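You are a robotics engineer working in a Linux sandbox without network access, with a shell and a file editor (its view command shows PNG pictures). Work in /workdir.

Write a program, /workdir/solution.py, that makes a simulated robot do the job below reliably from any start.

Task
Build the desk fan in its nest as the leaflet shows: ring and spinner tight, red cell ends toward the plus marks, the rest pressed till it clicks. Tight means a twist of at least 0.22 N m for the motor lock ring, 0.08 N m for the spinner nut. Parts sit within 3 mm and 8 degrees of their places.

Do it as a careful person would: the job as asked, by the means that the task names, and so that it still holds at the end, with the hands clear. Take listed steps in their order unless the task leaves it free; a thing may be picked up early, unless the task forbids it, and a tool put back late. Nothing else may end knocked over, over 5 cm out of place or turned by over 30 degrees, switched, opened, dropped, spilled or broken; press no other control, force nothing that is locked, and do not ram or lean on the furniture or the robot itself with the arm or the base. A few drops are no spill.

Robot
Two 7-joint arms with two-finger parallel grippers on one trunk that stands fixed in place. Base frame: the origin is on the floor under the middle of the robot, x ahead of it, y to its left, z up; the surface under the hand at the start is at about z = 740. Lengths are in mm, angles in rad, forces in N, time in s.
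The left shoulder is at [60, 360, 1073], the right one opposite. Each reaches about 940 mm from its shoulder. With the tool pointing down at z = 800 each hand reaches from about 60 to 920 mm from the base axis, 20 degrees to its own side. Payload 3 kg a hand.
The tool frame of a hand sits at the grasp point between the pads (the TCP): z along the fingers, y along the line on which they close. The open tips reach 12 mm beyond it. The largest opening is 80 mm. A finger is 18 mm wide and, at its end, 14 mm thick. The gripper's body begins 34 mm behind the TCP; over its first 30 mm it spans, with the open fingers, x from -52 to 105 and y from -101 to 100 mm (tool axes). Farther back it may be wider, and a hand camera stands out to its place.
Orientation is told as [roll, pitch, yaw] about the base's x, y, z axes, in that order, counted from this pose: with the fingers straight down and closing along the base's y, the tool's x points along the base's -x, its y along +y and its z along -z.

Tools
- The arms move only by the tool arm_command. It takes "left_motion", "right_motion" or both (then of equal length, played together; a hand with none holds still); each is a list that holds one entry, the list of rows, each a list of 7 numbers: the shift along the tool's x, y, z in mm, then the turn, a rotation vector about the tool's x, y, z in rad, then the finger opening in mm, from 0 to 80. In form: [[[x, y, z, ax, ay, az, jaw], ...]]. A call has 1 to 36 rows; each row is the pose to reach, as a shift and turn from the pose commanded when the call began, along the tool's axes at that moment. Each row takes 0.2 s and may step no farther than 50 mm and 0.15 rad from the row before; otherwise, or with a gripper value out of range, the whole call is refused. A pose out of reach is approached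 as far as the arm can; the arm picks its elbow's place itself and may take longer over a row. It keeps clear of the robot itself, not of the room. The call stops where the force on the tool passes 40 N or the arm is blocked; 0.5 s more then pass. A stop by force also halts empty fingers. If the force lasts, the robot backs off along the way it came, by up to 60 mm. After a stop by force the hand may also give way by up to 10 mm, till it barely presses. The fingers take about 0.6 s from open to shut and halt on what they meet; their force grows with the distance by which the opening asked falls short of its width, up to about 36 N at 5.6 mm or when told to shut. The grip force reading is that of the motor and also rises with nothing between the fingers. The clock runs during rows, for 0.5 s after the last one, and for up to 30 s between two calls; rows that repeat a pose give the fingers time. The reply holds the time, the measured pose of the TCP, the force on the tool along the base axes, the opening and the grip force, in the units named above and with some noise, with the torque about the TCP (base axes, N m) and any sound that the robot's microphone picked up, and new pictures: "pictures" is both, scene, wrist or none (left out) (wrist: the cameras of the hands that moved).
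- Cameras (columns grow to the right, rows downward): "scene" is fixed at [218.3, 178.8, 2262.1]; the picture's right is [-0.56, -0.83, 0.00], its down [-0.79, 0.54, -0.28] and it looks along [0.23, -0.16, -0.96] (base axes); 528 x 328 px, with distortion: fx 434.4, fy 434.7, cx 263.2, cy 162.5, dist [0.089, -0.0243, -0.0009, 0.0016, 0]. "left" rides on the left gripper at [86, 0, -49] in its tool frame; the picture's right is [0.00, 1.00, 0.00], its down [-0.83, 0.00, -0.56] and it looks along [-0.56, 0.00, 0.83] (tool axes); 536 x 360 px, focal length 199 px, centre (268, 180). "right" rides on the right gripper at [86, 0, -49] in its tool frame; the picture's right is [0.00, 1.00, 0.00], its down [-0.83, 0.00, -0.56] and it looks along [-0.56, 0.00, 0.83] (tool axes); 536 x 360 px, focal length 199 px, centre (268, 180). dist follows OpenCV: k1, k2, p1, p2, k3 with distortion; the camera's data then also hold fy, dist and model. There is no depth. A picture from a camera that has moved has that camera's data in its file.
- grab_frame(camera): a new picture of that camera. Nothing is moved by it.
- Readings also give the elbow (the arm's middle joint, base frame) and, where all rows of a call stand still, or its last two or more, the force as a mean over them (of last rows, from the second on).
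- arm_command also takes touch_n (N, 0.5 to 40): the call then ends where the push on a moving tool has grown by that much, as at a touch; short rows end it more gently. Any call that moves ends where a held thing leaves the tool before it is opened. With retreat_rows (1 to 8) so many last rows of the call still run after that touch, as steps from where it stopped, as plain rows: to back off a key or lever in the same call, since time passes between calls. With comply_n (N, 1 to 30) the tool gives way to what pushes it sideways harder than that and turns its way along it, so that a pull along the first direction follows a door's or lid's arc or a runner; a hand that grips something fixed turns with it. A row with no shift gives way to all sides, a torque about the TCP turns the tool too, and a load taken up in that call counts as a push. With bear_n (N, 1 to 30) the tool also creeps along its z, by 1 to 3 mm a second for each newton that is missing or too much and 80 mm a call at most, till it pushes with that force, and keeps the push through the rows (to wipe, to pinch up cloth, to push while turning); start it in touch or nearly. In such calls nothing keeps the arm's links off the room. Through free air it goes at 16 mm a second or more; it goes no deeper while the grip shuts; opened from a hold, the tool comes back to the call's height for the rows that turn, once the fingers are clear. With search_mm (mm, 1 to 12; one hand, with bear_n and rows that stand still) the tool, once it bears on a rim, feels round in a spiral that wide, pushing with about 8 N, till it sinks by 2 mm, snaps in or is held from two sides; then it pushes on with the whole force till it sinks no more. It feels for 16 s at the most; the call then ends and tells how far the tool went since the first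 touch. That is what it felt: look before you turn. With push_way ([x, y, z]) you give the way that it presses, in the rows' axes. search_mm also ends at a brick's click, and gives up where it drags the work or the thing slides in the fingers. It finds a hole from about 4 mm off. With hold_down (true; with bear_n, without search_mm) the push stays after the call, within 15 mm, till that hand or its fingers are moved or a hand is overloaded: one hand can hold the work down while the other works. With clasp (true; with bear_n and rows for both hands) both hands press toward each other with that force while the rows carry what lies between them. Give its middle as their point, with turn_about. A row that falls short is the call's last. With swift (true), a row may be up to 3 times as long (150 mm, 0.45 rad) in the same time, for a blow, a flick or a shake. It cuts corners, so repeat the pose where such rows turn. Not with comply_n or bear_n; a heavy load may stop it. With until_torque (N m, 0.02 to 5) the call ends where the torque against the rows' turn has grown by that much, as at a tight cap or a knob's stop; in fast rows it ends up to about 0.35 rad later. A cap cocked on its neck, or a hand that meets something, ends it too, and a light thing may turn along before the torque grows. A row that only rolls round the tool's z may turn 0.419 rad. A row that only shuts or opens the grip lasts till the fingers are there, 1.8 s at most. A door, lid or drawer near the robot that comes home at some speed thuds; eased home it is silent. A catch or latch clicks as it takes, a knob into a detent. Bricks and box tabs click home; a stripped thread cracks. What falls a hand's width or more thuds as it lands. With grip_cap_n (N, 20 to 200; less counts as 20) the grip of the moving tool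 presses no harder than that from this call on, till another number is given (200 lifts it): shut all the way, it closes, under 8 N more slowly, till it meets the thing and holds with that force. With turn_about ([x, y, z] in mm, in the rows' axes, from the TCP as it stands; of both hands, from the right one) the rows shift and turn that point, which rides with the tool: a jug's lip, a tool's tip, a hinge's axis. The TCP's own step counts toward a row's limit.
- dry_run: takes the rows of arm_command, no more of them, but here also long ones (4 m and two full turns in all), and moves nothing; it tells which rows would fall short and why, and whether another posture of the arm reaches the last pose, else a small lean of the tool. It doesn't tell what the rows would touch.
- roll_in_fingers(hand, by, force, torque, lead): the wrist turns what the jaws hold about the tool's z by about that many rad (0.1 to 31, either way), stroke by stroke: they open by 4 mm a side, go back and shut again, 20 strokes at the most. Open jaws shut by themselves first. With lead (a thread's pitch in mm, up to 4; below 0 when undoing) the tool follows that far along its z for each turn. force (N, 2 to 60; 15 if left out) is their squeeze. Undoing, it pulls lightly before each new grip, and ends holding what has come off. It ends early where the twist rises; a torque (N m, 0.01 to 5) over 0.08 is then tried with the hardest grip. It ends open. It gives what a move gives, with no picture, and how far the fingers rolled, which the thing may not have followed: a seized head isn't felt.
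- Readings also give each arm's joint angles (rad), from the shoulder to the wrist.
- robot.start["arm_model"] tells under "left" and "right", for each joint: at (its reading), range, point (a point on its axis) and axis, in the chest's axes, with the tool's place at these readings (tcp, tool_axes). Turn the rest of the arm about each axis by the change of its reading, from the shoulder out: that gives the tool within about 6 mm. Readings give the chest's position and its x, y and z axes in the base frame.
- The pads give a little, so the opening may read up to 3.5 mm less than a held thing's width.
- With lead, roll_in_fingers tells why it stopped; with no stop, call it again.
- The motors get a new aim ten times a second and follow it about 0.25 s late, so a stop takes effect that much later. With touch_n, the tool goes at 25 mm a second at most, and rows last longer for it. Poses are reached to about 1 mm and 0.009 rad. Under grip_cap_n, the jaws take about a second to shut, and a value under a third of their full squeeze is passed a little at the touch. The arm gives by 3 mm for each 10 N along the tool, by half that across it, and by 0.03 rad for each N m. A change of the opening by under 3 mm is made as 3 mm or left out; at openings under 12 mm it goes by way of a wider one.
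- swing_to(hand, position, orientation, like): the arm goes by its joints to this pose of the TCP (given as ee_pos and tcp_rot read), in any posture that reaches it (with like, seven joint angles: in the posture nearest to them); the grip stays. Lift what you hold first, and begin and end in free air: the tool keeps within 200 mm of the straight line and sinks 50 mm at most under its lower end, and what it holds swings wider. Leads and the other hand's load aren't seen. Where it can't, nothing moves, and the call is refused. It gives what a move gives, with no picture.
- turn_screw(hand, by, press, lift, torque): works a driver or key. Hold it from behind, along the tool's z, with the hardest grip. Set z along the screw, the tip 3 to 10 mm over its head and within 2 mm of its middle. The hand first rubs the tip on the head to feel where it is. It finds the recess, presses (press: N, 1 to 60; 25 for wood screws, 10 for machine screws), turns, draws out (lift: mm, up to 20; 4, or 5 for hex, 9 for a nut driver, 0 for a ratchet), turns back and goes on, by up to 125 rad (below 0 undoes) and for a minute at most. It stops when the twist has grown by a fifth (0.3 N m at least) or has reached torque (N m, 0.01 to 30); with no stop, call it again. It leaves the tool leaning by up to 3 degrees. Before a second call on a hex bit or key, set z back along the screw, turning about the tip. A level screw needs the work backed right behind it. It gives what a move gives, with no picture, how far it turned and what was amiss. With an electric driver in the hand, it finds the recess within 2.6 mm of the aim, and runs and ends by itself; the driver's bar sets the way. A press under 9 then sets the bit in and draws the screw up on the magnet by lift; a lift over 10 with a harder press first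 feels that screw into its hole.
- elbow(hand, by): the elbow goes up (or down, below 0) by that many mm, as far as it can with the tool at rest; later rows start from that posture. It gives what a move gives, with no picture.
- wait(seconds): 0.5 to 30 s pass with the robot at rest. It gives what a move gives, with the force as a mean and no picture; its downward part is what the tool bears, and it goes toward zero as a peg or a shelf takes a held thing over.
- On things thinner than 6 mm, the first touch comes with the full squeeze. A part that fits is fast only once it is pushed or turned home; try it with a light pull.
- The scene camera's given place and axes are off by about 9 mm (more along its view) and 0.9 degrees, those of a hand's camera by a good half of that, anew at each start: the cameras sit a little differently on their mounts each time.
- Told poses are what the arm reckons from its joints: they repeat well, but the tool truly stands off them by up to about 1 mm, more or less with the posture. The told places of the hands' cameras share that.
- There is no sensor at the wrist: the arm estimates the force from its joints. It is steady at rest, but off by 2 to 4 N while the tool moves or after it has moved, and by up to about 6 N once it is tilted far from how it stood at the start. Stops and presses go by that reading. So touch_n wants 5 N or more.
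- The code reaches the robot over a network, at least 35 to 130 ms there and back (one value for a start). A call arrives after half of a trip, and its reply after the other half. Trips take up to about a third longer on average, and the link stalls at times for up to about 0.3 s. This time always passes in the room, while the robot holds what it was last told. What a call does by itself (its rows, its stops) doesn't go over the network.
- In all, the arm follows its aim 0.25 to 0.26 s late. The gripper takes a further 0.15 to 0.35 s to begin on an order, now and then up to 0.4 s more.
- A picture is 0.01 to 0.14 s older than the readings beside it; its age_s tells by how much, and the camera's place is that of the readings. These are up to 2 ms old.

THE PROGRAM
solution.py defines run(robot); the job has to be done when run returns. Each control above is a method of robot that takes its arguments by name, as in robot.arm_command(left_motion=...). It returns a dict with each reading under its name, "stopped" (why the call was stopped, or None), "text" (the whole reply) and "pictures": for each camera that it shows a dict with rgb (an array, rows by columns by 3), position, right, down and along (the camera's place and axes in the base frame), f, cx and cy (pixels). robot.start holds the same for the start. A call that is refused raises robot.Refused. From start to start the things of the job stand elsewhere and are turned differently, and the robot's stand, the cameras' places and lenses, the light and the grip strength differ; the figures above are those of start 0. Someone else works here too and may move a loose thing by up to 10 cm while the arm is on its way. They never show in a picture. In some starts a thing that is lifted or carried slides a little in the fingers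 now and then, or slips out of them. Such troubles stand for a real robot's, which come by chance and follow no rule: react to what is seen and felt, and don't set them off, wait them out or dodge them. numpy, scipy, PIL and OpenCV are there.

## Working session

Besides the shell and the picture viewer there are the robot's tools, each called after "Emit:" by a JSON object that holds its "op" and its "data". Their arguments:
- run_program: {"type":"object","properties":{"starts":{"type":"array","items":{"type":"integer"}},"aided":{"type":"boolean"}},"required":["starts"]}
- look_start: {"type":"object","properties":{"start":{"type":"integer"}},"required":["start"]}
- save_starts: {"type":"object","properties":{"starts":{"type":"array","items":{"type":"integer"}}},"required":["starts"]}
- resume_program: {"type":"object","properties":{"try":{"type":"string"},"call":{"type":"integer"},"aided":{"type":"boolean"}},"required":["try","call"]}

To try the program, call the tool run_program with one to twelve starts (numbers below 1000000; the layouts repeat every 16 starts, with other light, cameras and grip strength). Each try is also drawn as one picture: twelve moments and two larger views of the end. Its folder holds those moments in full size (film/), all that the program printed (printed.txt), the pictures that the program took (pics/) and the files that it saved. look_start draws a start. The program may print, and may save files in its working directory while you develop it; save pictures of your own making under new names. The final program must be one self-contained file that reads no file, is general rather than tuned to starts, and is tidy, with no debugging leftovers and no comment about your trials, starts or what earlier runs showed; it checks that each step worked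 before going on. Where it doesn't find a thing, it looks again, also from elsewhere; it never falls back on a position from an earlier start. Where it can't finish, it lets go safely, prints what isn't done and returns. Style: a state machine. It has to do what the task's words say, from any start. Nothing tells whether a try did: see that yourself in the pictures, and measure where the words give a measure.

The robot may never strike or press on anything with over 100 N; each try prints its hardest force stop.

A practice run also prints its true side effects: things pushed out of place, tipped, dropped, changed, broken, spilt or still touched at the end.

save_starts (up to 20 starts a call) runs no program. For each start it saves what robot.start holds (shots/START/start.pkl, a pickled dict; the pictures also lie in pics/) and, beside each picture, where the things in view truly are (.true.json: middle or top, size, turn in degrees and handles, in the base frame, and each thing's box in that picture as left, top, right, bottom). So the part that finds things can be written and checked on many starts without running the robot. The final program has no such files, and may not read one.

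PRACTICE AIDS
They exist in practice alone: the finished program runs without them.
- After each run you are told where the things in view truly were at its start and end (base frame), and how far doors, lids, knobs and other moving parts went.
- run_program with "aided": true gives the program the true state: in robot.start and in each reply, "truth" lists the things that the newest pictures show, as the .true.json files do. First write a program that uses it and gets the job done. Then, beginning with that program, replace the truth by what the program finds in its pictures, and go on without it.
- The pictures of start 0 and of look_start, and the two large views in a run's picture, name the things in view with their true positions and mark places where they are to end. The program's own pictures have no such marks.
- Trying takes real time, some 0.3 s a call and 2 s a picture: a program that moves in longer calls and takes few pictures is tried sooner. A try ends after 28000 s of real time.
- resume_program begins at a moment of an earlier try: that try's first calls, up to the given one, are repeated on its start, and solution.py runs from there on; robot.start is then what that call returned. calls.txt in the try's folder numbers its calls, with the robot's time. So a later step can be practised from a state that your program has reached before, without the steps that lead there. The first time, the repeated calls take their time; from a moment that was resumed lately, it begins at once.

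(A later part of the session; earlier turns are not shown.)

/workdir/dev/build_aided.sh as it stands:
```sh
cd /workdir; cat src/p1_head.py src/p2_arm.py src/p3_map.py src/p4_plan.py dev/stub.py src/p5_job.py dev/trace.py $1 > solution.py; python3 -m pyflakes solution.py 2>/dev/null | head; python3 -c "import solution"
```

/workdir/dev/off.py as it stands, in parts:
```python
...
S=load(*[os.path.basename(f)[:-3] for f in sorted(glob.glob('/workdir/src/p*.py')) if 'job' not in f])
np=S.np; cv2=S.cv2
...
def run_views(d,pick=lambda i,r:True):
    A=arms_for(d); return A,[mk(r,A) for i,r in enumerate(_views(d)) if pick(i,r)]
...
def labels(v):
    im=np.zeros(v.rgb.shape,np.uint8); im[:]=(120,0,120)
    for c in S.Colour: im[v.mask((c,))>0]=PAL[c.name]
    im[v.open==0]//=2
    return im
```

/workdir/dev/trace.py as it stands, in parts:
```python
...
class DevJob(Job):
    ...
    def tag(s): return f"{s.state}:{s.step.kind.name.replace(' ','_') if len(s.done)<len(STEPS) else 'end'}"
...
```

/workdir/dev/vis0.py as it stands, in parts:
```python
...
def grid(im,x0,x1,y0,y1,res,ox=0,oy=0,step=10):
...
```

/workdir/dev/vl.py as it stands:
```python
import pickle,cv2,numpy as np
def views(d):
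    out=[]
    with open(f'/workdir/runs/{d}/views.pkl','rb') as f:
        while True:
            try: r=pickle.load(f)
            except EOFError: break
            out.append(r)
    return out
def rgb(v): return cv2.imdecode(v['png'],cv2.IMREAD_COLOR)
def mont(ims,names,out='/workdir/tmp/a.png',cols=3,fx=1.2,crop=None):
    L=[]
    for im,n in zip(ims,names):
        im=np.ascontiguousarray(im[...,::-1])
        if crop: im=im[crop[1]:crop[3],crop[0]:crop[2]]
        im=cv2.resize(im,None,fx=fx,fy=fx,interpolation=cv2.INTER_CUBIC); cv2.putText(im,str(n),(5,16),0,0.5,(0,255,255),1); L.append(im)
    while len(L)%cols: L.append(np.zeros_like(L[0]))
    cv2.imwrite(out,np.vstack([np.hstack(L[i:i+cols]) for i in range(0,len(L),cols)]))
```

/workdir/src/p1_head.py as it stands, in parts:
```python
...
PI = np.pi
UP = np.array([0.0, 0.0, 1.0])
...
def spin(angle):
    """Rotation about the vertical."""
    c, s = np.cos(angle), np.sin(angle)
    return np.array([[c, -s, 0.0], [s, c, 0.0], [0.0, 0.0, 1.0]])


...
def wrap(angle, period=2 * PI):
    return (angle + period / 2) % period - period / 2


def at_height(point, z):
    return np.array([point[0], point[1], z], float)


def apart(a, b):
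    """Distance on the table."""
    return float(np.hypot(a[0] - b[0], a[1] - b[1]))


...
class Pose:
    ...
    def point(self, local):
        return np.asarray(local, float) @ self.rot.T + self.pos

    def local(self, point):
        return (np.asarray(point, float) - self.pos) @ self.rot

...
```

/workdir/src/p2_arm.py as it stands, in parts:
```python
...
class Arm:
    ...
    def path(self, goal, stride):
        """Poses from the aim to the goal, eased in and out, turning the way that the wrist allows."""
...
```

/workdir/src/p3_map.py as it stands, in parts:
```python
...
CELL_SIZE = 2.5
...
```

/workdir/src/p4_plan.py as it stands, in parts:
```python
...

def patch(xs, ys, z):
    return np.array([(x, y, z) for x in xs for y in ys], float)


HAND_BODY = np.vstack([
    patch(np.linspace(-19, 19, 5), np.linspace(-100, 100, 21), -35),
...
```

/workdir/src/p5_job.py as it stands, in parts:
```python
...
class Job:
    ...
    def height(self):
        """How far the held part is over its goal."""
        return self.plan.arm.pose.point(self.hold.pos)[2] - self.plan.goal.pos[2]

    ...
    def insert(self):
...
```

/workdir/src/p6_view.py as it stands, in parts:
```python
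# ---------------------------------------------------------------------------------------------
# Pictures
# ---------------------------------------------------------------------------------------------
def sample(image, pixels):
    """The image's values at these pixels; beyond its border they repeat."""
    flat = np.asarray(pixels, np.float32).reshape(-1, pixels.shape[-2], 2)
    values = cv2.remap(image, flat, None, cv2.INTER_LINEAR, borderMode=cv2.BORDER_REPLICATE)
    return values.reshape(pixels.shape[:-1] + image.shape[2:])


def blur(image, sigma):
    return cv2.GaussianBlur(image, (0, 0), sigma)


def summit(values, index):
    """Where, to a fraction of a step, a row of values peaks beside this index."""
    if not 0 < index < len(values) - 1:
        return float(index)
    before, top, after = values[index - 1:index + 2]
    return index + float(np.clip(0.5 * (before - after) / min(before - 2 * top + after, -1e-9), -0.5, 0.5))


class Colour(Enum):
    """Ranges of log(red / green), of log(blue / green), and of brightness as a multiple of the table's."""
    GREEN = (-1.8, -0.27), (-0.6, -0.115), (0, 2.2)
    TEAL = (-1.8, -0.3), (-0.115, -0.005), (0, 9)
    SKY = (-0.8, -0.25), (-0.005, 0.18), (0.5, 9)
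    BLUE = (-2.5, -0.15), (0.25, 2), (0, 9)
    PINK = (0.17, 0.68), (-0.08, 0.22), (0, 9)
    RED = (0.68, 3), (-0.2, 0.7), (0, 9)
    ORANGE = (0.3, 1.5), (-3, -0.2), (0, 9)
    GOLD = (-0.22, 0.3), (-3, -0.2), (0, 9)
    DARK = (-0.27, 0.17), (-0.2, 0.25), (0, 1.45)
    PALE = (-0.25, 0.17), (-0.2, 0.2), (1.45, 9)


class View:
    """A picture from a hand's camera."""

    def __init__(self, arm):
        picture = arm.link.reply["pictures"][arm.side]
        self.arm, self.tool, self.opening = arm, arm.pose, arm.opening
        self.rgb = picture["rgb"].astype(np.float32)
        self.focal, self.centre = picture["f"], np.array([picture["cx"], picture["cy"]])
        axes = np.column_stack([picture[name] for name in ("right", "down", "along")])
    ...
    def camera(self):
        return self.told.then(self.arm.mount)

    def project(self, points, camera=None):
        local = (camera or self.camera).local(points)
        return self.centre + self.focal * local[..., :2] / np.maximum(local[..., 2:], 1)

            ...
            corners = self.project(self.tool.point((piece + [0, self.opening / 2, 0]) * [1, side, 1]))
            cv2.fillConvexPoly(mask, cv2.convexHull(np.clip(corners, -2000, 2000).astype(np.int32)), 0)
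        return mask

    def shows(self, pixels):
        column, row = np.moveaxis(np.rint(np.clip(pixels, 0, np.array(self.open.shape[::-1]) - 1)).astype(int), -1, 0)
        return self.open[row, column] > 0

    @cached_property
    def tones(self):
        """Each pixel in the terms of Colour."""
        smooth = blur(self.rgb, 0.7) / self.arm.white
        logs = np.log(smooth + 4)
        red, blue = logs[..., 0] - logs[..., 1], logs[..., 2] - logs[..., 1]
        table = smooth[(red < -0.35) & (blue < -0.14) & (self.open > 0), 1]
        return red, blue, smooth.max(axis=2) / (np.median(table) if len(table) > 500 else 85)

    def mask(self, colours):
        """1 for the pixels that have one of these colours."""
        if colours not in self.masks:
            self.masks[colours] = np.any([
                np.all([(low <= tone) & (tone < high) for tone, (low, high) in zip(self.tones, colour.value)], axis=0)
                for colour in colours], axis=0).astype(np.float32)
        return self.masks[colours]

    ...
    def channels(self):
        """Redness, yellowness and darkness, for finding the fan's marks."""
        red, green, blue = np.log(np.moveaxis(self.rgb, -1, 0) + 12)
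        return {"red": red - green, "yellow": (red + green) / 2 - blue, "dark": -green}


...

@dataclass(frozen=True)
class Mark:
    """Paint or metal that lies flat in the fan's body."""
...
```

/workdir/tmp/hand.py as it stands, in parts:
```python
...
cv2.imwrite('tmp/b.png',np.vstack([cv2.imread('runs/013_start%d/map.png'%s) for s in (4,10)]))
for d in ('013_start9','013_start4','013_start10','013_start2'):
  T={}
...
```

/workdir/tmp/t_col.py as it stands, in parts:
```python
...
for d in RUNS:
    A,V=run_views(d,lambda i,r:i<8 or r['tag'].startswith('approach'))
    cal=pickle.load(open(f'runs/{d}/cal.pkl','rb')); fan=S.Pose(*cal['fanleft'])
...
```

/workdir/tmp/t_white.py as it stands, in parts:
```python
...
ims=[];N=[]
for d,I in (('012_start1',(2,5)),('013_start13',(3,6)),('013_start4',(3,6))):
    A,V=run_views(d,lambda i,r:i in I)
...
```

View /workdir/tmp/a.png

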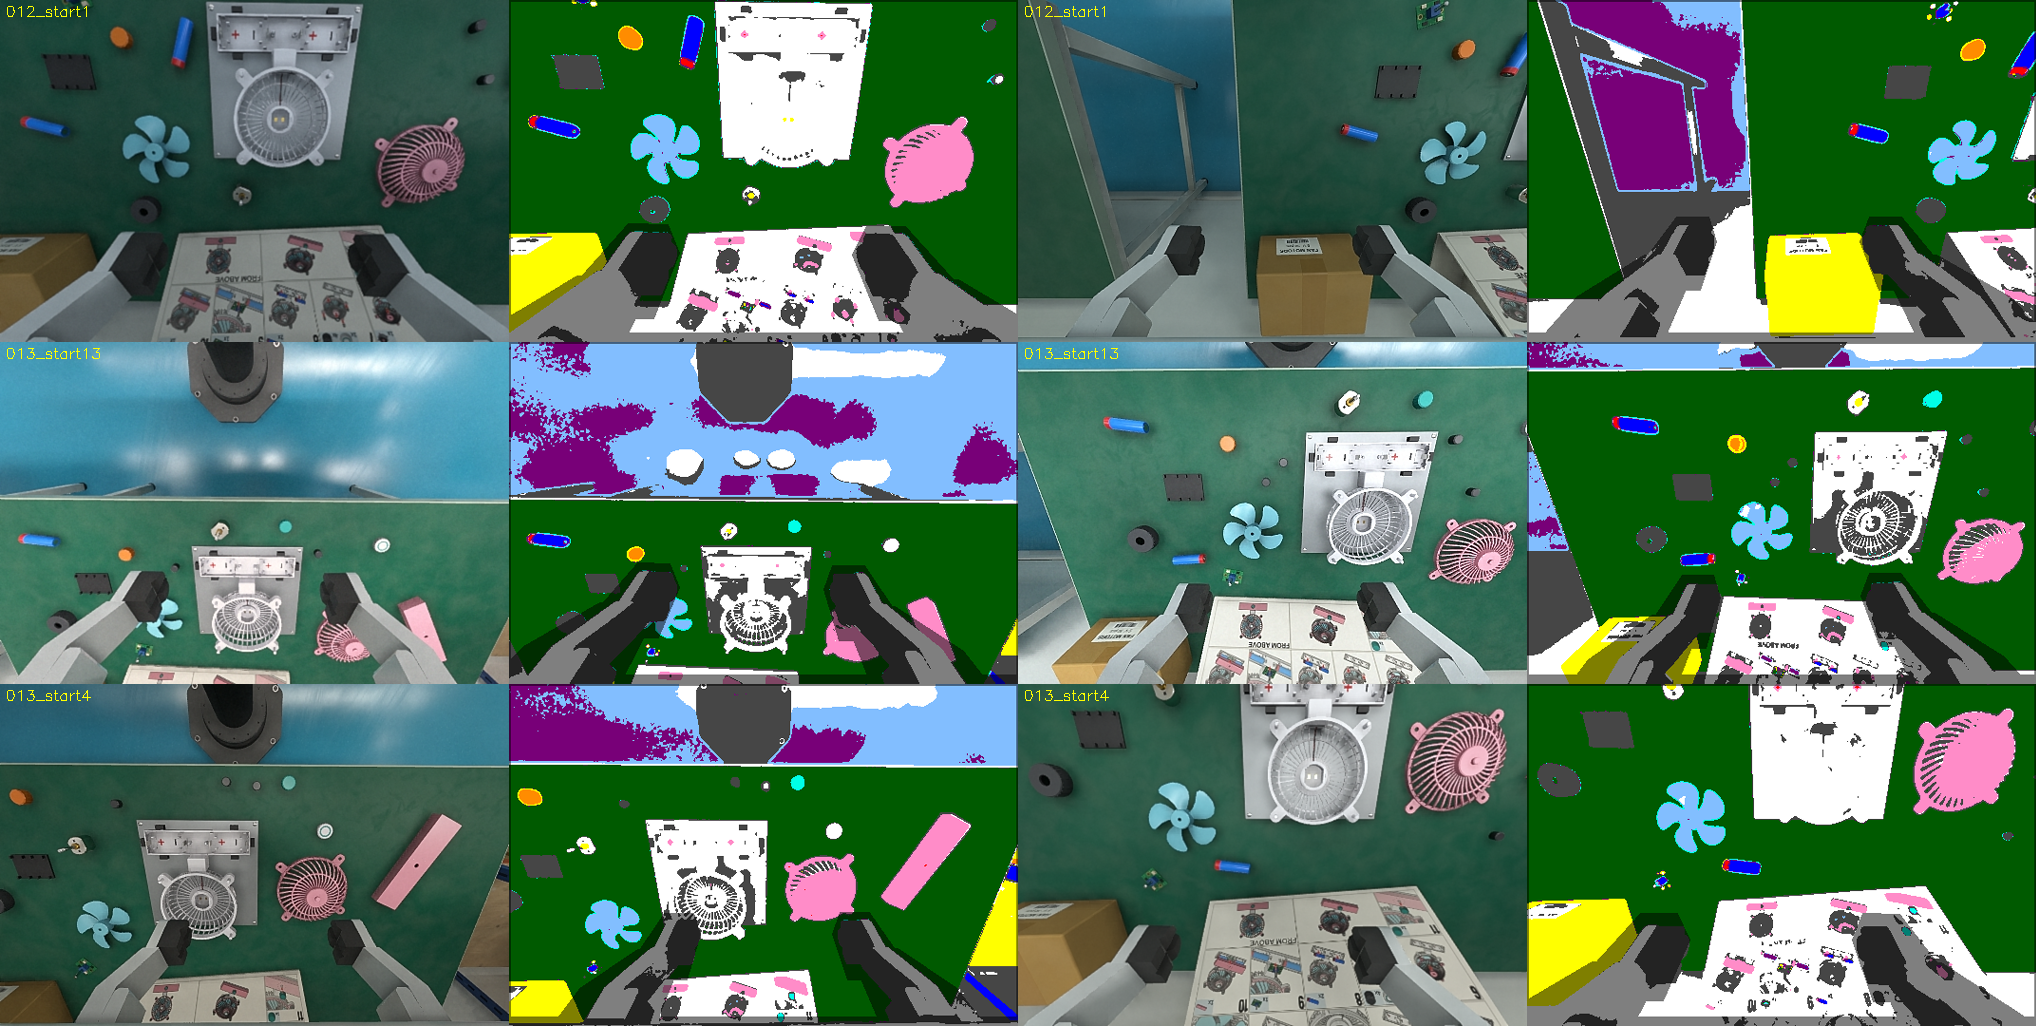

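```bash
cd /workdir && cat > tmp/t_lab.py <<'E'
import sys; sys.path.insert(0,'dev')
from off import *
ims=[];N=[]
def crop(v,p,half):
    c=v.project(np.array(p,float)); s=half*199/np.linalg.norm(v.camera.local(p)[2])
    M=np.array([[s/100,0,c[0]-s],[0,s/100,c[1]-s]])
    f=lambda im,fl:cv2.warpAffine(im,M,(200,200),flags=fl|cv2.WARP_INVERSE_MAP)
    return f(v.rgb.astype(np.uint8),cv2.INTER_CUBIC),f(labels(v),cv2.INTER_NEAREST)
for d in ('013_start9','013_start15','013_start6','013_start14','013_start13'):
    A,V=run_views(d,lambda i,r:r['tag'].startswith('dropped'))
    seen={}
    for v in V:
        name=v.tag.split(':')[1].replace('_',' '); c=[t for t in v.truth if t['name']==name and t['tilt']>20]
        if c: seen.setdefault(name,[]).append((v,c[0]))
    for name,l in seen.items():
        if len(l)<2: continue
        v,t=l[-2]; ims+=crop(v,t['centre'],max(t['size'])*0.7+4); N+=[name[-8:]+str(t['tilt']),'']
mont(ims,N,'tmp/a.png',cols=10,fx=1)
E
python3 tmp/t_lab.py
```

```text
(no output)
```

View /workdir/tmp/a.png

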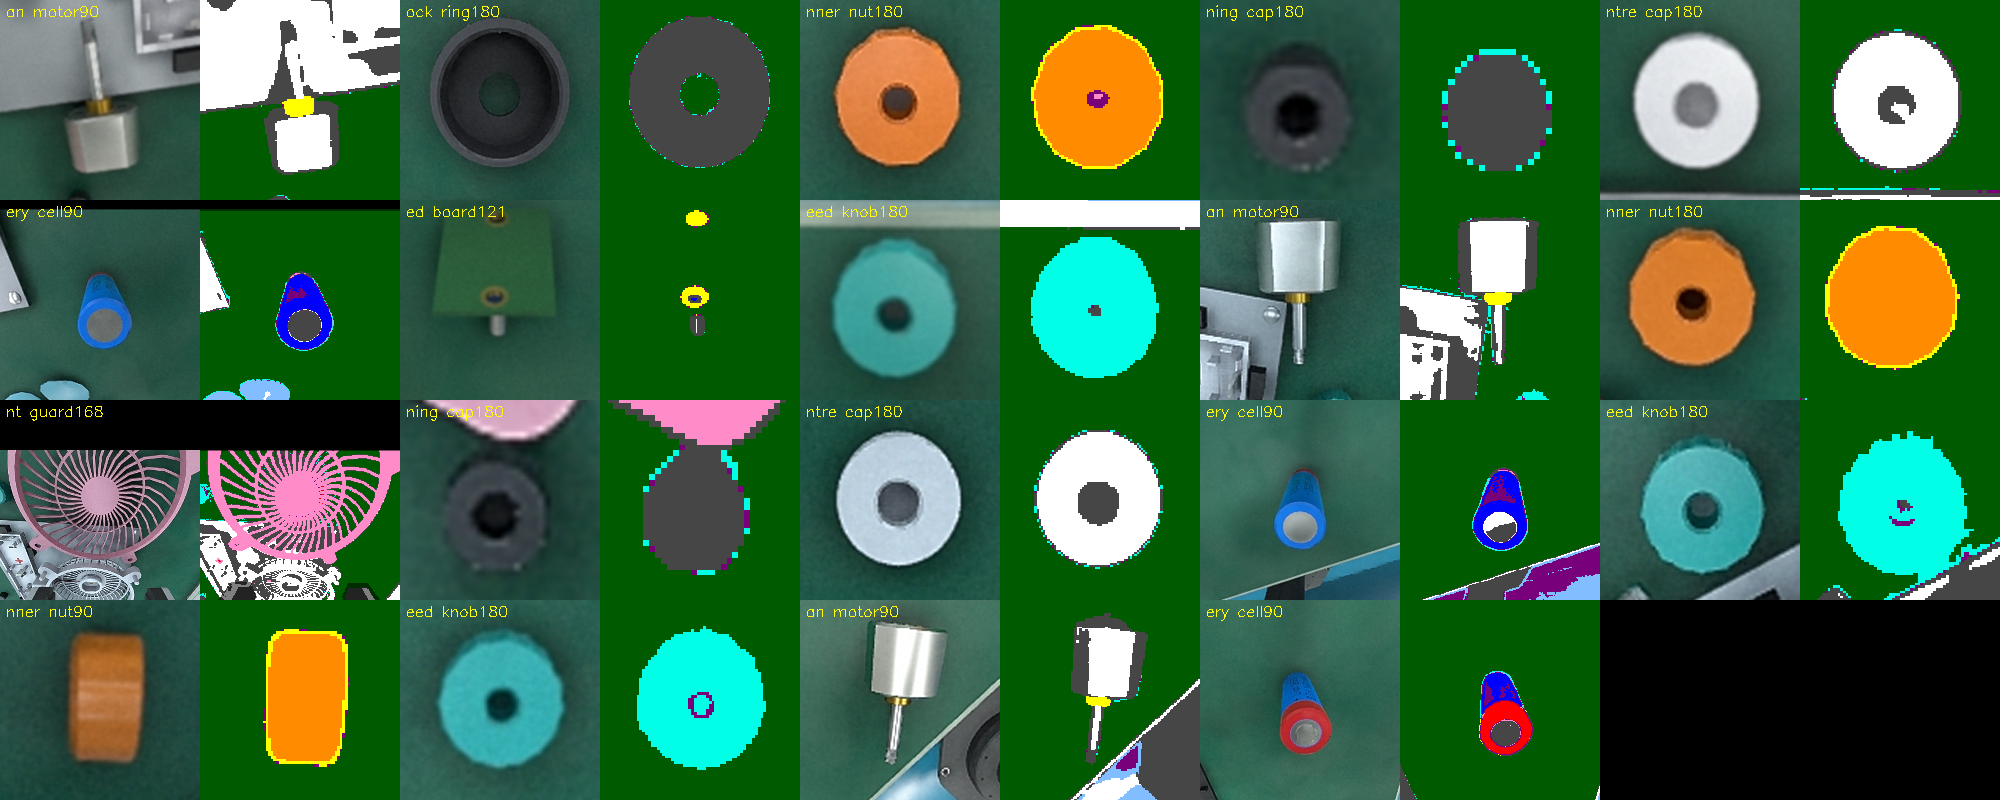

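```bash
cd /workdir && python3 - <<'E'
s=open('src/p1_head.py').read()
i=s.index('# ---------------------------------------------------------------------------------------------\n# The kit')
head=s[:i].replace('''@dataclass(frozen=True)
class Pose:''','''def lattice(xs, ys, zs):
    return np.array(list(product(np.atleast_1d(xs), np.atleast_1d(ys), np.atleast_1d(zs))), float)


def lathe(*profile, x=0.0, y=0.0):
    """Circles round an upright axis, each given by its radius and height."""
    turns = np.arange(32) * PI / 16
    return np.array([(x + r * np.cos(turn), y + r * np.sin(turn), z) for r, z in profile for turn in turns])


@dataclass(frozen=True)
class Pose:''')
open('src/p1_head.py','w').write(head)
E
cat > src/p1k_kit.py <<'E'
# ---------------------------------------------------------------------------------------------
# The kit
# ---------------------------------------------------------------------------------------------

class Colour(Enum):
    """Ranges of log(red / green), of log(blue / green), and of brightness over the table's."""
    GREEN = (-1.8, -0.27), (-0.6, -0.115), (0, 2.2)
    TEAL = (-1.8, -0.3), (-0.115, -0.005), (0, 9)
    SKY = (-0.8, -0.25), (-0.005, 0.2), (0.5, 9)
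    BLUE = (-2.5, -0.15), (0.2, 2), (0, 9)
    PINK = (0.17, 0.68), (-0.08, 0.22), (0, 9)
    RED = (0.68, 3), (-0.2, 0.7), (0, 9)
    ORANGE = (0.3, 1.5), (-3, -0.2), (0, 9)
    GOLD = (-0.22, 0.3), (-3, -0.2), (0, 9)
    DARK = (-0.27, 0.17), (-0.2, 0.25), (0, 1.45)
    PALE = (-0.25, 0.17), (-0.2, 0.2), (1.45, 9)


GREEN, TEAL, SKY, BLUE, PINK, RED, ORANGE, GOLD, DARK, PALE = Colour


@dataclass(frozen=True, eq=False)
class Patch:
    """A convex piece of a part that stands out in pictures."""
    corners: np.ndarray
    colours: tuple = ()     # none for a hole, which is darker than what is round it
    facing: tuple = None    # the side from which a flat piece is seen
    filled: bool = True     # whether it has these colours throughout
    edged: bool = True      # whether they end at its outline


def hole(radius, z, facing=UP, x=0.0, y=0.0):
    return Patch(lathe((radius, z), x=x, y=y), facing=facing, filled=False)


@dataclass(frozen=True)
class Grip:
    """A way to take a part."""
    width: float            # between the pads
    tip: float              # height of the fingertips over the part's underside
    flats: float = None     # tool yaw, from the part's own, that closes on its sides; None is any
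    along: tuple = (0.0,)   # how far from its middle the TCP may be, across the closing line
    fits: bool = True       # whether the part can be fitted from this grip, or only moved
    cost: float = 0.0


@dataclass(frozen=True, eq=False)
class Kind:
    """A kind of part as it rests on the table."""
    name: str
    half: tuple             # half length and half width of its footprint
    tall: float
    symmetry: float         # it is the same after this turn; 0 if it is round
    grips: tuple
    looks: tuple            # its patches; it is sought by the first
    fallen: int = 0         # quarter turns that it lies from upright


def round_grips(width, tip):
    """The usual grip on a round part, and those for one that stands close to something."""
    return (Grip(width, tip), Grip(width, tip, along=(-4.0, 4.0), cost=1.0),
            Grip(width, tip + 4.5, along=(0.0, -4.0, 4.0), fits=False, cost=1.5))


def threaded_grips(width, tip, higher):
    return Grip(width, tip), Grip(width, higher, along=(0.0, -4.0, 4.0), fits=False, cost=1.0)


def lying(profile):
    """A turned shape with its axis along x, resting on its side."""
    return lathe(*profile)[:, [2, 1, 0]] + max(r for r, _ in profile) * UP


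FOOT = -124.0               # the middle of the fan's foot, in x from its hub
CORNERS = tuple(product((61.5, -61.5), repeat=2))
MOTOR_CAN = np.clip(lathe((17, 0), (17, 25)), (-14, -17, 0), (14, 17, 25))
MOTOR_BUSH = Patch(lathe((5, 25), (5, 29)), (GOLD,), filled=False)

MOTOR = Kind("fan motor", (14, 17), 58, PI,
             (Grip(28, 17, PI / 2), Grip(34, 17, 0.0, fits=False), Grip(6, 40, fits=False, cost=1.0)),
             (Patch(MOTOR_CAN[32:], (PALE, GOLD, DARK), UP), MOTOR_BUSH))
RING = Kind("motor lock ring", (26.5, 26.5), 20, 0, threaded_grips(52.5, 6, 12),
            (Patch(lathe((26.3, 0), (26.3, 20)), (DARK,)), hole(7.5, 20), hole(22.5, 0, -UP)))
PROPELLER = Kind("fan propeller", (61, 61), 21, 0, (Grip(32, 15.5),),
                 (Patch(lathe((50, 11)), (SKY,), edged=False, filled=False),
                  Patch(lathe((16, 21)), (SKY,), edged=False), hole(3.2, 21)))
NUT = Kind("spinner nut", (13, 13), 14, 0, threaded_grips(26, 4, 8),
           (Patch(lathe((12.8, 0), (12.8, 12), (11.5, 14)), (ORANGE, GOLD)), hole(3.3, 0, -UP)))
GUARD = Kind("front guard", (74, 74), 46, PI / 2, (Grip(42, 32),),
             (Patch(lathe((74, 0), (74, 8), (70, 16), (65, 20), (47, 29), (21, 40)), (PINK,), filled=False),
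              *(Patch(lathe((9, 0), (9, 4), x=x, y=y), (PINK,), filled=False) for x, y in CORNERS),
              *(hole(3.7, 4, x=x, y=y) for x, y in CORNERS)))
CAP = Kind("retaining cap", (8, 8), 13, 0, round_grips(16, 3),
           (Patch(lathe((8, 0), (8, 12), (7.2, 13)), (DARK, PALE)), hole(3.5, 0, -UP)))
CENTRE_CAP = Kind("centre cap", (15, 15), 9.5, 0, round_grips(30, 2.5)[:2],
                  (Patch(lathe((15, 0), (15, 7), (13.5, 9.5)), (PALE, DARK), filled=False),
                   hole(10.5, 9.5), hole(4.5, 0, -UP)))
CELL = Kind("battery cell", (32.5, 9), 18, 2 * PI,
            (Grip(18, 6, 0.0), Grip(18, 6, 0.0, (0.0, -12.0, 12.0, -22.0, 22.0), False),
             Grip(65, 5, PI / 2, fits=False, cost=1.0)),
            (Patch(lying(((9, -32.5), (9, 31.5))), (BLUE, SKY, PINK, RED)),
             Patch(lying(((9, 22), (9, 31.5))), (PINK, RED), filled=False)))
BOARD = Kind("speed board", (21, 16), 32, PI, (Grip(6, 15), Grip(6, 21, fits=False, cost=1.0)),
             (Patch(lattice((-6.5, 6.5), (-6.5, 6.5), (2, 12)), (BLUE, SKY), filled=False),
              *(Patch(lathe((4.3, 2), x=x), (GOLD,), UP, filled=False) for x in (-16, 16))))
COVER = Kind("foot cover", (100, 24), 20, PI,
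             (Grip(48, 13, 0.0, (-68.0, 68.0)), Grip(48, 10, 0.0, (0.0, -30.0, 30.0, -62.0, 62.0), False)),
             (Patch(lattice((-100, 100), (-24, 24), (0, 20)), (PINK,)), hole(4, 20)))
KNOB = Kind("speed knob", (12, 12), 15, 0, round_grips(24, 4),
            (Patch(lathe((11.8, 0), (11.8, 13.5), (10.8, 15)), (TEAL,)), hole(3.2, 0, -UP)))


def toppled(kind, quarters, roll=0.0, looks=None):
    """A part as it rests after quarter turns that first bring its top toward x."""
    looks = looks or kind.looks
    rot = Rotation.from_rotvec([0, quarters * PI / 2, 0]).as_matrix() @ spin(roll)
    body = looks[0].corners @ rot.T
    low, high = body.min(axis=0), body.max(axis=0)
    pose = Pose(-at_height((low + high) / 2, low[2]), rot)
    looks = tuple(replace(patch, corners=pose.point(patch.corners),
                          facing=None if patch.facing is None else rot @ patch.facing) for patch in looks)
    half, tall = (high - low)[:2] / 2, high[2] - low[2]
    grip = Grip(2 * half[1], max(2.0, tall / 2 - 7), 0.0 if quarters == 1 else None, fits=False)
    return Kind(kind.name, tuple(half), tall, 2 * PI if quarters == 1 else 0, (grip,), looks, quarters)


MOTOR_SIDE = (Patch(MOTOR_CAN, (PALE, DARK)), MOTOR_BUSH, Patch(lathe((3, 29), (3, 58)), (PALE, DARK), filled=False))
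KINDS = (MOTOR, RING, PROPELLER, NUT, GUARD, CAP, CENTRE_CAP, CELL, BOARD, COVER, KNOB,
         *(toppled(MOTOR, 1, roll, MOTOR_SIDE) for roll in (0, PI / 2)),
         *(toppled(kind, quarters) for kind in (RING, NUT, CAP, CENTRE_CAP, KNOB) for quarters in (1, 2)))


@dataclass(eq=False)
class Part:
    kind: Kind
    pose: Pose


E
cat > src/p1s_steps.py <<'E'
# ---------------------------------------------------------------------------------------------
# The leaflet's steps
# ---------------------------------------------------------------------------------------------

@dataclass(frozen=True, eq=False)
class Step:
    """One part and its place in the body's frame: origin under the hub, foot toward -x."""
    kind: Kind
    place: tuple
    meet: float             # height of the part's underside where it meets the rim of its place
    seat: float             # ... and where it is home
    turn: float = 0.0
    click: bool = False     # whether it is held by a catch
    thread: tuple = None    # pitch, tightening torque in N m, squeeze in N
    lean: float = 0.0       # the hand turns it so far about its own length, to keep off the guard


STEPS = (
    Step(MOTOR, (0, 0), 23, 9, PI / 2),
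    Step(RING, (0, 0), 23, 16, thread=(2, 0.3, 30)),
    Step(PROPELLER, (0, 0), 67, 38),
    Step(NUT, (0, 0), 65, 59, thread=(1, 0.12, 20)),
    Step(GUARD, (0, 0), 59, 46),
    *(Step(CAP, corner, 59, 50.2, click=True) for corner in CORNERS),
    Step(CENTRE_CAP, (0, 0), 92, 87, click=True),
    *(Step(CELL, (FOOT, y), 24, 10, -PI / 2, click=True, lean=0.14) for y in (-59, 59)),
    Step(BOARD, (FOOT, 0), 22, 15, PI / 2),
    Step(COVER, (FOOT, 0), 29, 16, PI / 2, click=True),
    Step(KNOB, (FOOT, 0), 47, 37, click=True),
)


E
python3 - <<'E'
import re
s=open('/workdir/src/p6_view.py').read()
i=s.index('class Colour(Enum)'); j=s.index('class View:')
s=s[:i]+s[j:]
s=re.sub(r'\bpatch\(','lattice(',s)
open('/workdir/src/p6_view.py','w').write(s)
s=open('/workdir/src/p4_plan.py').read()
s=s.replace('''def patch(xs, ys, z):
    return np.array([(x, y, z) for x in xs for y in ys], float)


''','')
s=re.sub(r'\bpatch\(','lattice(',s)
open('/workdir/src/p4_plan.py','w').write(s)
E
cat > src/p7_find.py <<'E'
# ---------------------------------------------------------------------------------------------
# Finding parts
# ---------------------------------------------------------------------------------------------

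def outline(view, patch, pose):
    """Points along a patch's outline, their pixels and outward normals, as far as the view shows them."""
    corners = pose.point(patch.corners)
    sight = view.camera.pos - corners.mean(axis=0)
    turned_away = patch.facing is not None and pose.rot @ patch.facing @ sight < 0.3 * np.linalg.norm(sight)
    if turned_away or view.camera.local(corners)[:, 2].min() < 20:
        return np.zeros((0, 3)), np.zeros((0, 2)), np.zeros((0, 2))
    pixels = view.project(corners)
    hull = cv2.convexHull(pixels.astype(np.float32), returnPoints=False).ravel()
    hull = np.r_[hull, hull[0]]
    sides = np.diff(pixels[hull], axis=0)
    lengths = np.linalg.norm(sides, axis=1) + 1e-9
    ends = np.r_[0, np.cumsum(lengths)]
    count = int(np.clip(ends[-1] / 2.5, 10, 160))
    stops = (np.arange(count) + 0.5) * ends[-1] / count
    side = np.searchsorted(ends, stops) - 1
    share = ((stops - ends[side]) / lengths[side])[:, None]
    points = corners[hull[side]] * (1 - share) + corners[hull[side + 1]] * share
    normals = sides[side, ::-1] * [1, -1] / lengths[side, None]
    pixels = view.project(points)
    shown = view.shows(pixels + 2 * normals) & view.shows(pixels - 2 * normals)
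    return points[shown], pixels[shown], normals[shown]


def likeness(views, kind, pose):
    """For each patch in view, from 0 to 1, how well the pictures agree with it."""
    scores = []
    for patch in kind.looks:
        edges, fills = [], []
        for view in views:
            _, pixels, normals = outline(view, patch, pose)
            if len(pixels):
                field = view.field(patch)
                middle = view.project(pose.point(patch.corners.mean(axis=0)))
                depth = np.minimum(2.0, 0.6 * np.linalg.norm(pixels - middle, axis=1, keepdims=True))
                inside, outside = sample(field, pixels - depth * normals), sample(field, pixels + 2.5 * normals)
                edges += list(np.clip(inside - outside, 0, 1) if patch.edged else inside)
                within = np.vstack([middle + share * (pixels - middle) for share in (0.45, 0.75)])
                fills += list(sample(field, within)[view.shows(within)])
        if len(edges) >= 6:
            scores.append(np.mean(edges) * (np.mean(fills) if patch.filled and fills else 1))
        else:
            scores.append(np.nan)
    return np.array(scores)


def edge_offsets(view, patch, pixels, normals, within):
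    """How far along each normal the patch's edge is seen, and whether it is."""
    steps = np.arange(-within - 2.0, within + 2.1, 0.5)
    rays = pixels[:, None] + steps[:, None] * normals[:, None]
    shades, field = sample(view.rgb, rays), sample(view.field(patch), rays)
    slope = np.linalg.norm(shades[:, 5:-3] - shades[:, 3:-5], axis=2)
    agrees = np.clip(field[:, :-8] - field[:, 8:], 0, 1) * view.shows(rays[:, 4:-4])
    best = np.argmax(np.sqrt(slope) * agrees * np.exp(-(steps[4:-4] / within) ** 2 / 2), axis=1)
    offsets = np.array([summit(row, index) for row, index in zip(slope, best)]) / 2 - within
    return offsets, agrees[np.arange(len(best)), best] > 0.5


def align(views, kind, pose, ways=None, turning=None, spans=(7, 4, 2.5, 2.5)):
    """The pose, shifted along `ways` and turned about the vertical, that lays the outlines on the edges seen."""
    ways = np.eye(3)[:2] if ways is None else np.array(ways)
    turning = kind.symmetry > 0 if turning is None else turning
    for within in spans:
        rates, offsets = [], []
        for view, patch in product(views, [patch for patch in kind.looks if patch.edged]):
            points, pixels, normals = outline(view, patch, pose)
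            if len(points):
                offset, seen = edge_offsets(view, patch, pixels, normals, within)
                motions = [*ways, np.cross(UP, points - pose.pos) / 50 * turning]
                rate = [((view.project(points + motion) - pixels) * normals).sum(axis=1) for motion in motions]
                rates += list(np.transpose(rate)[seen])
                offsets += list(offset[seen])
        if len(offsets) < 6:
            break
        rates, offsets, change = np.array(rates), np.array(offsets), np.zeros(len(ways) + 1)
        for scale in (within, within / 2, 0.7, 0.7):
            weighted = rates.T / (1 + ((offsets - rates @ change) / scale) ** 2)
            change = np.linalg.solve(weighted @ rates + 0.1 * np.eye(len(change)), weighted @ offsets)
        pose = Pose(pose.pos + change[:-1] @ ways, spin(change[-1] / 50) @ pose.rot)
    return pose


def overhead(views, field, points):
    """A field of the pictures as it would be seen from above at these points; steep views count most."""
    total, weight = np.zeros((2, *points.shape[:2]), np.float32)
    for view in views:
        pixels = view.project(points)
        sight = view.camera.pos - points
        steep = (sight[..., 2] ** 2 / (sight ** 2).sum(axis=2)) ** 3 * view.shows(pixels)
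        total += steep * sample(field(view), pixels)
        weight += steep
    return total / (weight + 1e-4)


def stencil(corners):
    """A filter that answers 1 to a blob of this outline with nothing round it."""
    size = int(np.linalg.norm(corners[:, :2], axis=1).max() / CELL_SIZE) + 6
    blob = np.zeros((2 * size + 1, 2 * size + 1), np.uint8)
    cv2.fillConvexPoly(blob, cv2.convexHull(np.rint(corners[:, 1::-1] / CELL_SIZE + size).astype(np.int32)), 1)
    gap = ndimage.distance_transform_edt(blob == 0)
    band = (gap > 1.5) & (gap < 4)
    return (blob / blob.sum() - band / band.sum()).astype(np.float32)


def candidates(views, kind, grid, allowed):
    """Points of a grid on the table at which a part of this kind may stand."""
    key = kind.looks[0]
    flat = overhead(views, lambda view: view.field(key), grid + key.corners[:, 2].mean() * UP)
    long = abs(kind.half[0] - kind.half[1]) > 5
    answer = np.max([cv2.filter2D(flat, -1, stencil(key.corners @ spin(yaw).T), borderType=cv2.BORDER_CONSTANT)
                     for yaw in (np.arange(16) * PI / 16 if long else [0])], axis=0)
    answer = blur(answer, 0.8)
    peaks = (answer == ndimage.maximum_filter(answer, 9)) & (answer > 0.22) & allowed
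    return grid[peaks][np.argsort(-answer[peaks])[:10]]


def examine(views, kind, point):
    """The part of this kind that best fits the pictures near a point, and the weight of the evidence."""
    views = [view for view in views if len(outline(view, kind.looks[0], Pose(point, np.eye(3)))[0]) >= 6]
    views = sorted(views, key=lambda view: np.linalg.norm(view.camera.pos - point))[:3]
    poses = [Pose(point, spin(yaw)) for yaw in np.arange(0, kind.symmetry or 0.1, PI / 18)]
    pose = align(views, kind, max(poses, key=lambda pose: np.nansum(likeness(views[:2], kind, pose))))
    return Part(kind, pose), likeness(views, kind, pose)


E
python3 - <<'E'
s=open('/workdir/src/p6_view.py').read()
s=s.replace('''    @cached_property
    def channels''','''    def field(self, patch):
        """An image that is higher by about 1 inside the patch than outside."""
        return self.mask(patch.colours) if patch.colours else 4 * self.channels["dark"]

    @cached_property
    def channels''')
s=s.replace('''return {"red": red - green, "yellow": (red + green) / 2 - blue, "dark": -green}''','''return {"red": red - green, "yellow": (red + green) / 2 - blue, "dark": -(red + green) / 2}''')
open('/workdir/src/p6_view.py','w').write(s)
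E
cat >> dev/off.py <<'E'
def true_pose(t):
    R=S.spin(np.radians(t['yaw'])); z=t['foot_top_z'][0]
    return S.Pose(np.array([t['centre'][0],t['centre'][1],740. if abs(z-740)<1.5 else z])-(R@[3.5,0.3,0] if 'propeller' in t['name'] else 0),R)
KIND={k.name:k for k in S.KINDS if not k.fallen}
def overlay(v,kind,pose,half=None,size=330):
    p=pose.point([0,0,kind.tall/2]); c=v.project(p); half=half or max(max(kind.half)*1.35,kind.tall*0.6)+3
    s=half*199/max(v.camera.local(p)[2],30); k=size/2/s
    im=cv2.warpAffine(v.rgb.astype(np.uint8),np.array([[1/k,0,c[0]-s],[0,1/k,c[1]-s]]),(size,size),flags=cv2.INTER_CUBIC|cv2.WARP_INVERSE_MAP)
    im=(255*(im/255.)**0.75).astype(np.uint8)
    for patch in kind.looks:
        _,px,n=S.outline(v,patch,pose)
        for q in px: cv2.circle(im,tuple(np.rint((q-c+s)*k*8).astype(int)),8,(255,255,0) if patch.colours else (255,0,0),-1,cv2.LINE_AA,3)
    return im
E
cat > tmp/t_fit.py <<'E'
import sys; sys.path.insert(0,'dev')
from off import *
d=sys.argv[1]; ims=[];N=[]
A,V=run_views(d,lambda i,r:r['tag'].startswith(('approach','pick')))
seen=set()
for i,v in enumerate(V):
    name=v.tag.split(':')[1].replace('_',' ')
    if v.tag.startswith('pick') and name not in seen:
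        seen.add(name); k=KIND[name]; vs=V[i-2:i]
        t=min([t for t in vs[1].truth if t['name']==name],key=lambda t:S.apart(t['centre'],v.tool.pos))
        p=S.align(vs,k,true_pose(t)); print(name,np.round(p.pos-true_pose(t).pos,1)[:2],round(S.wrap(p.yaw-true_pose(t).yaw)*57.3,1),np.round(S.likeness(vs,k,p),2))
        for w in (*vs,v): ims.append(overlay(w,k,p)); N.append(name)
mont(ims,N,'tmp/a.png',cols=6,fx=1)
E
python3 tmp/t_fit.py 012_start8
```

```text
fan motor [-0.9  0.3] -0.5 [0.97 0.75]
motor lock ring [ 0.6 -1.6] 0.0 [0.75 0.95  nan]
fan propeller [ 0.9 -1.2] 0.0 [0.65 1.   1.  ]
spinner nut [ 0.4 -0.9] 0.0 [0.77  nan]
front guard [ 0.8 -0.3] 0.2 [0.79 0.52 0.66 0.65 0.68 0.9  1.   1.   1.  ]
retaining cap [ 0.7 -0.3] 0.0 [0.58  nan]
centre cap [0.9 0.1] 0.0 [0.99 1.    nan]
battery cell [ 0.8 -1.2] -0.2 [0.87 0.94]
speed board [-0.3 -0.4] -0.0 [0.86 0.98 0.98]
foot cover [-0.2 -0.1] -0.1 [1. 1.]
speed knob [ 0.9 -0.1] 0.0 [0.85  nan]
```

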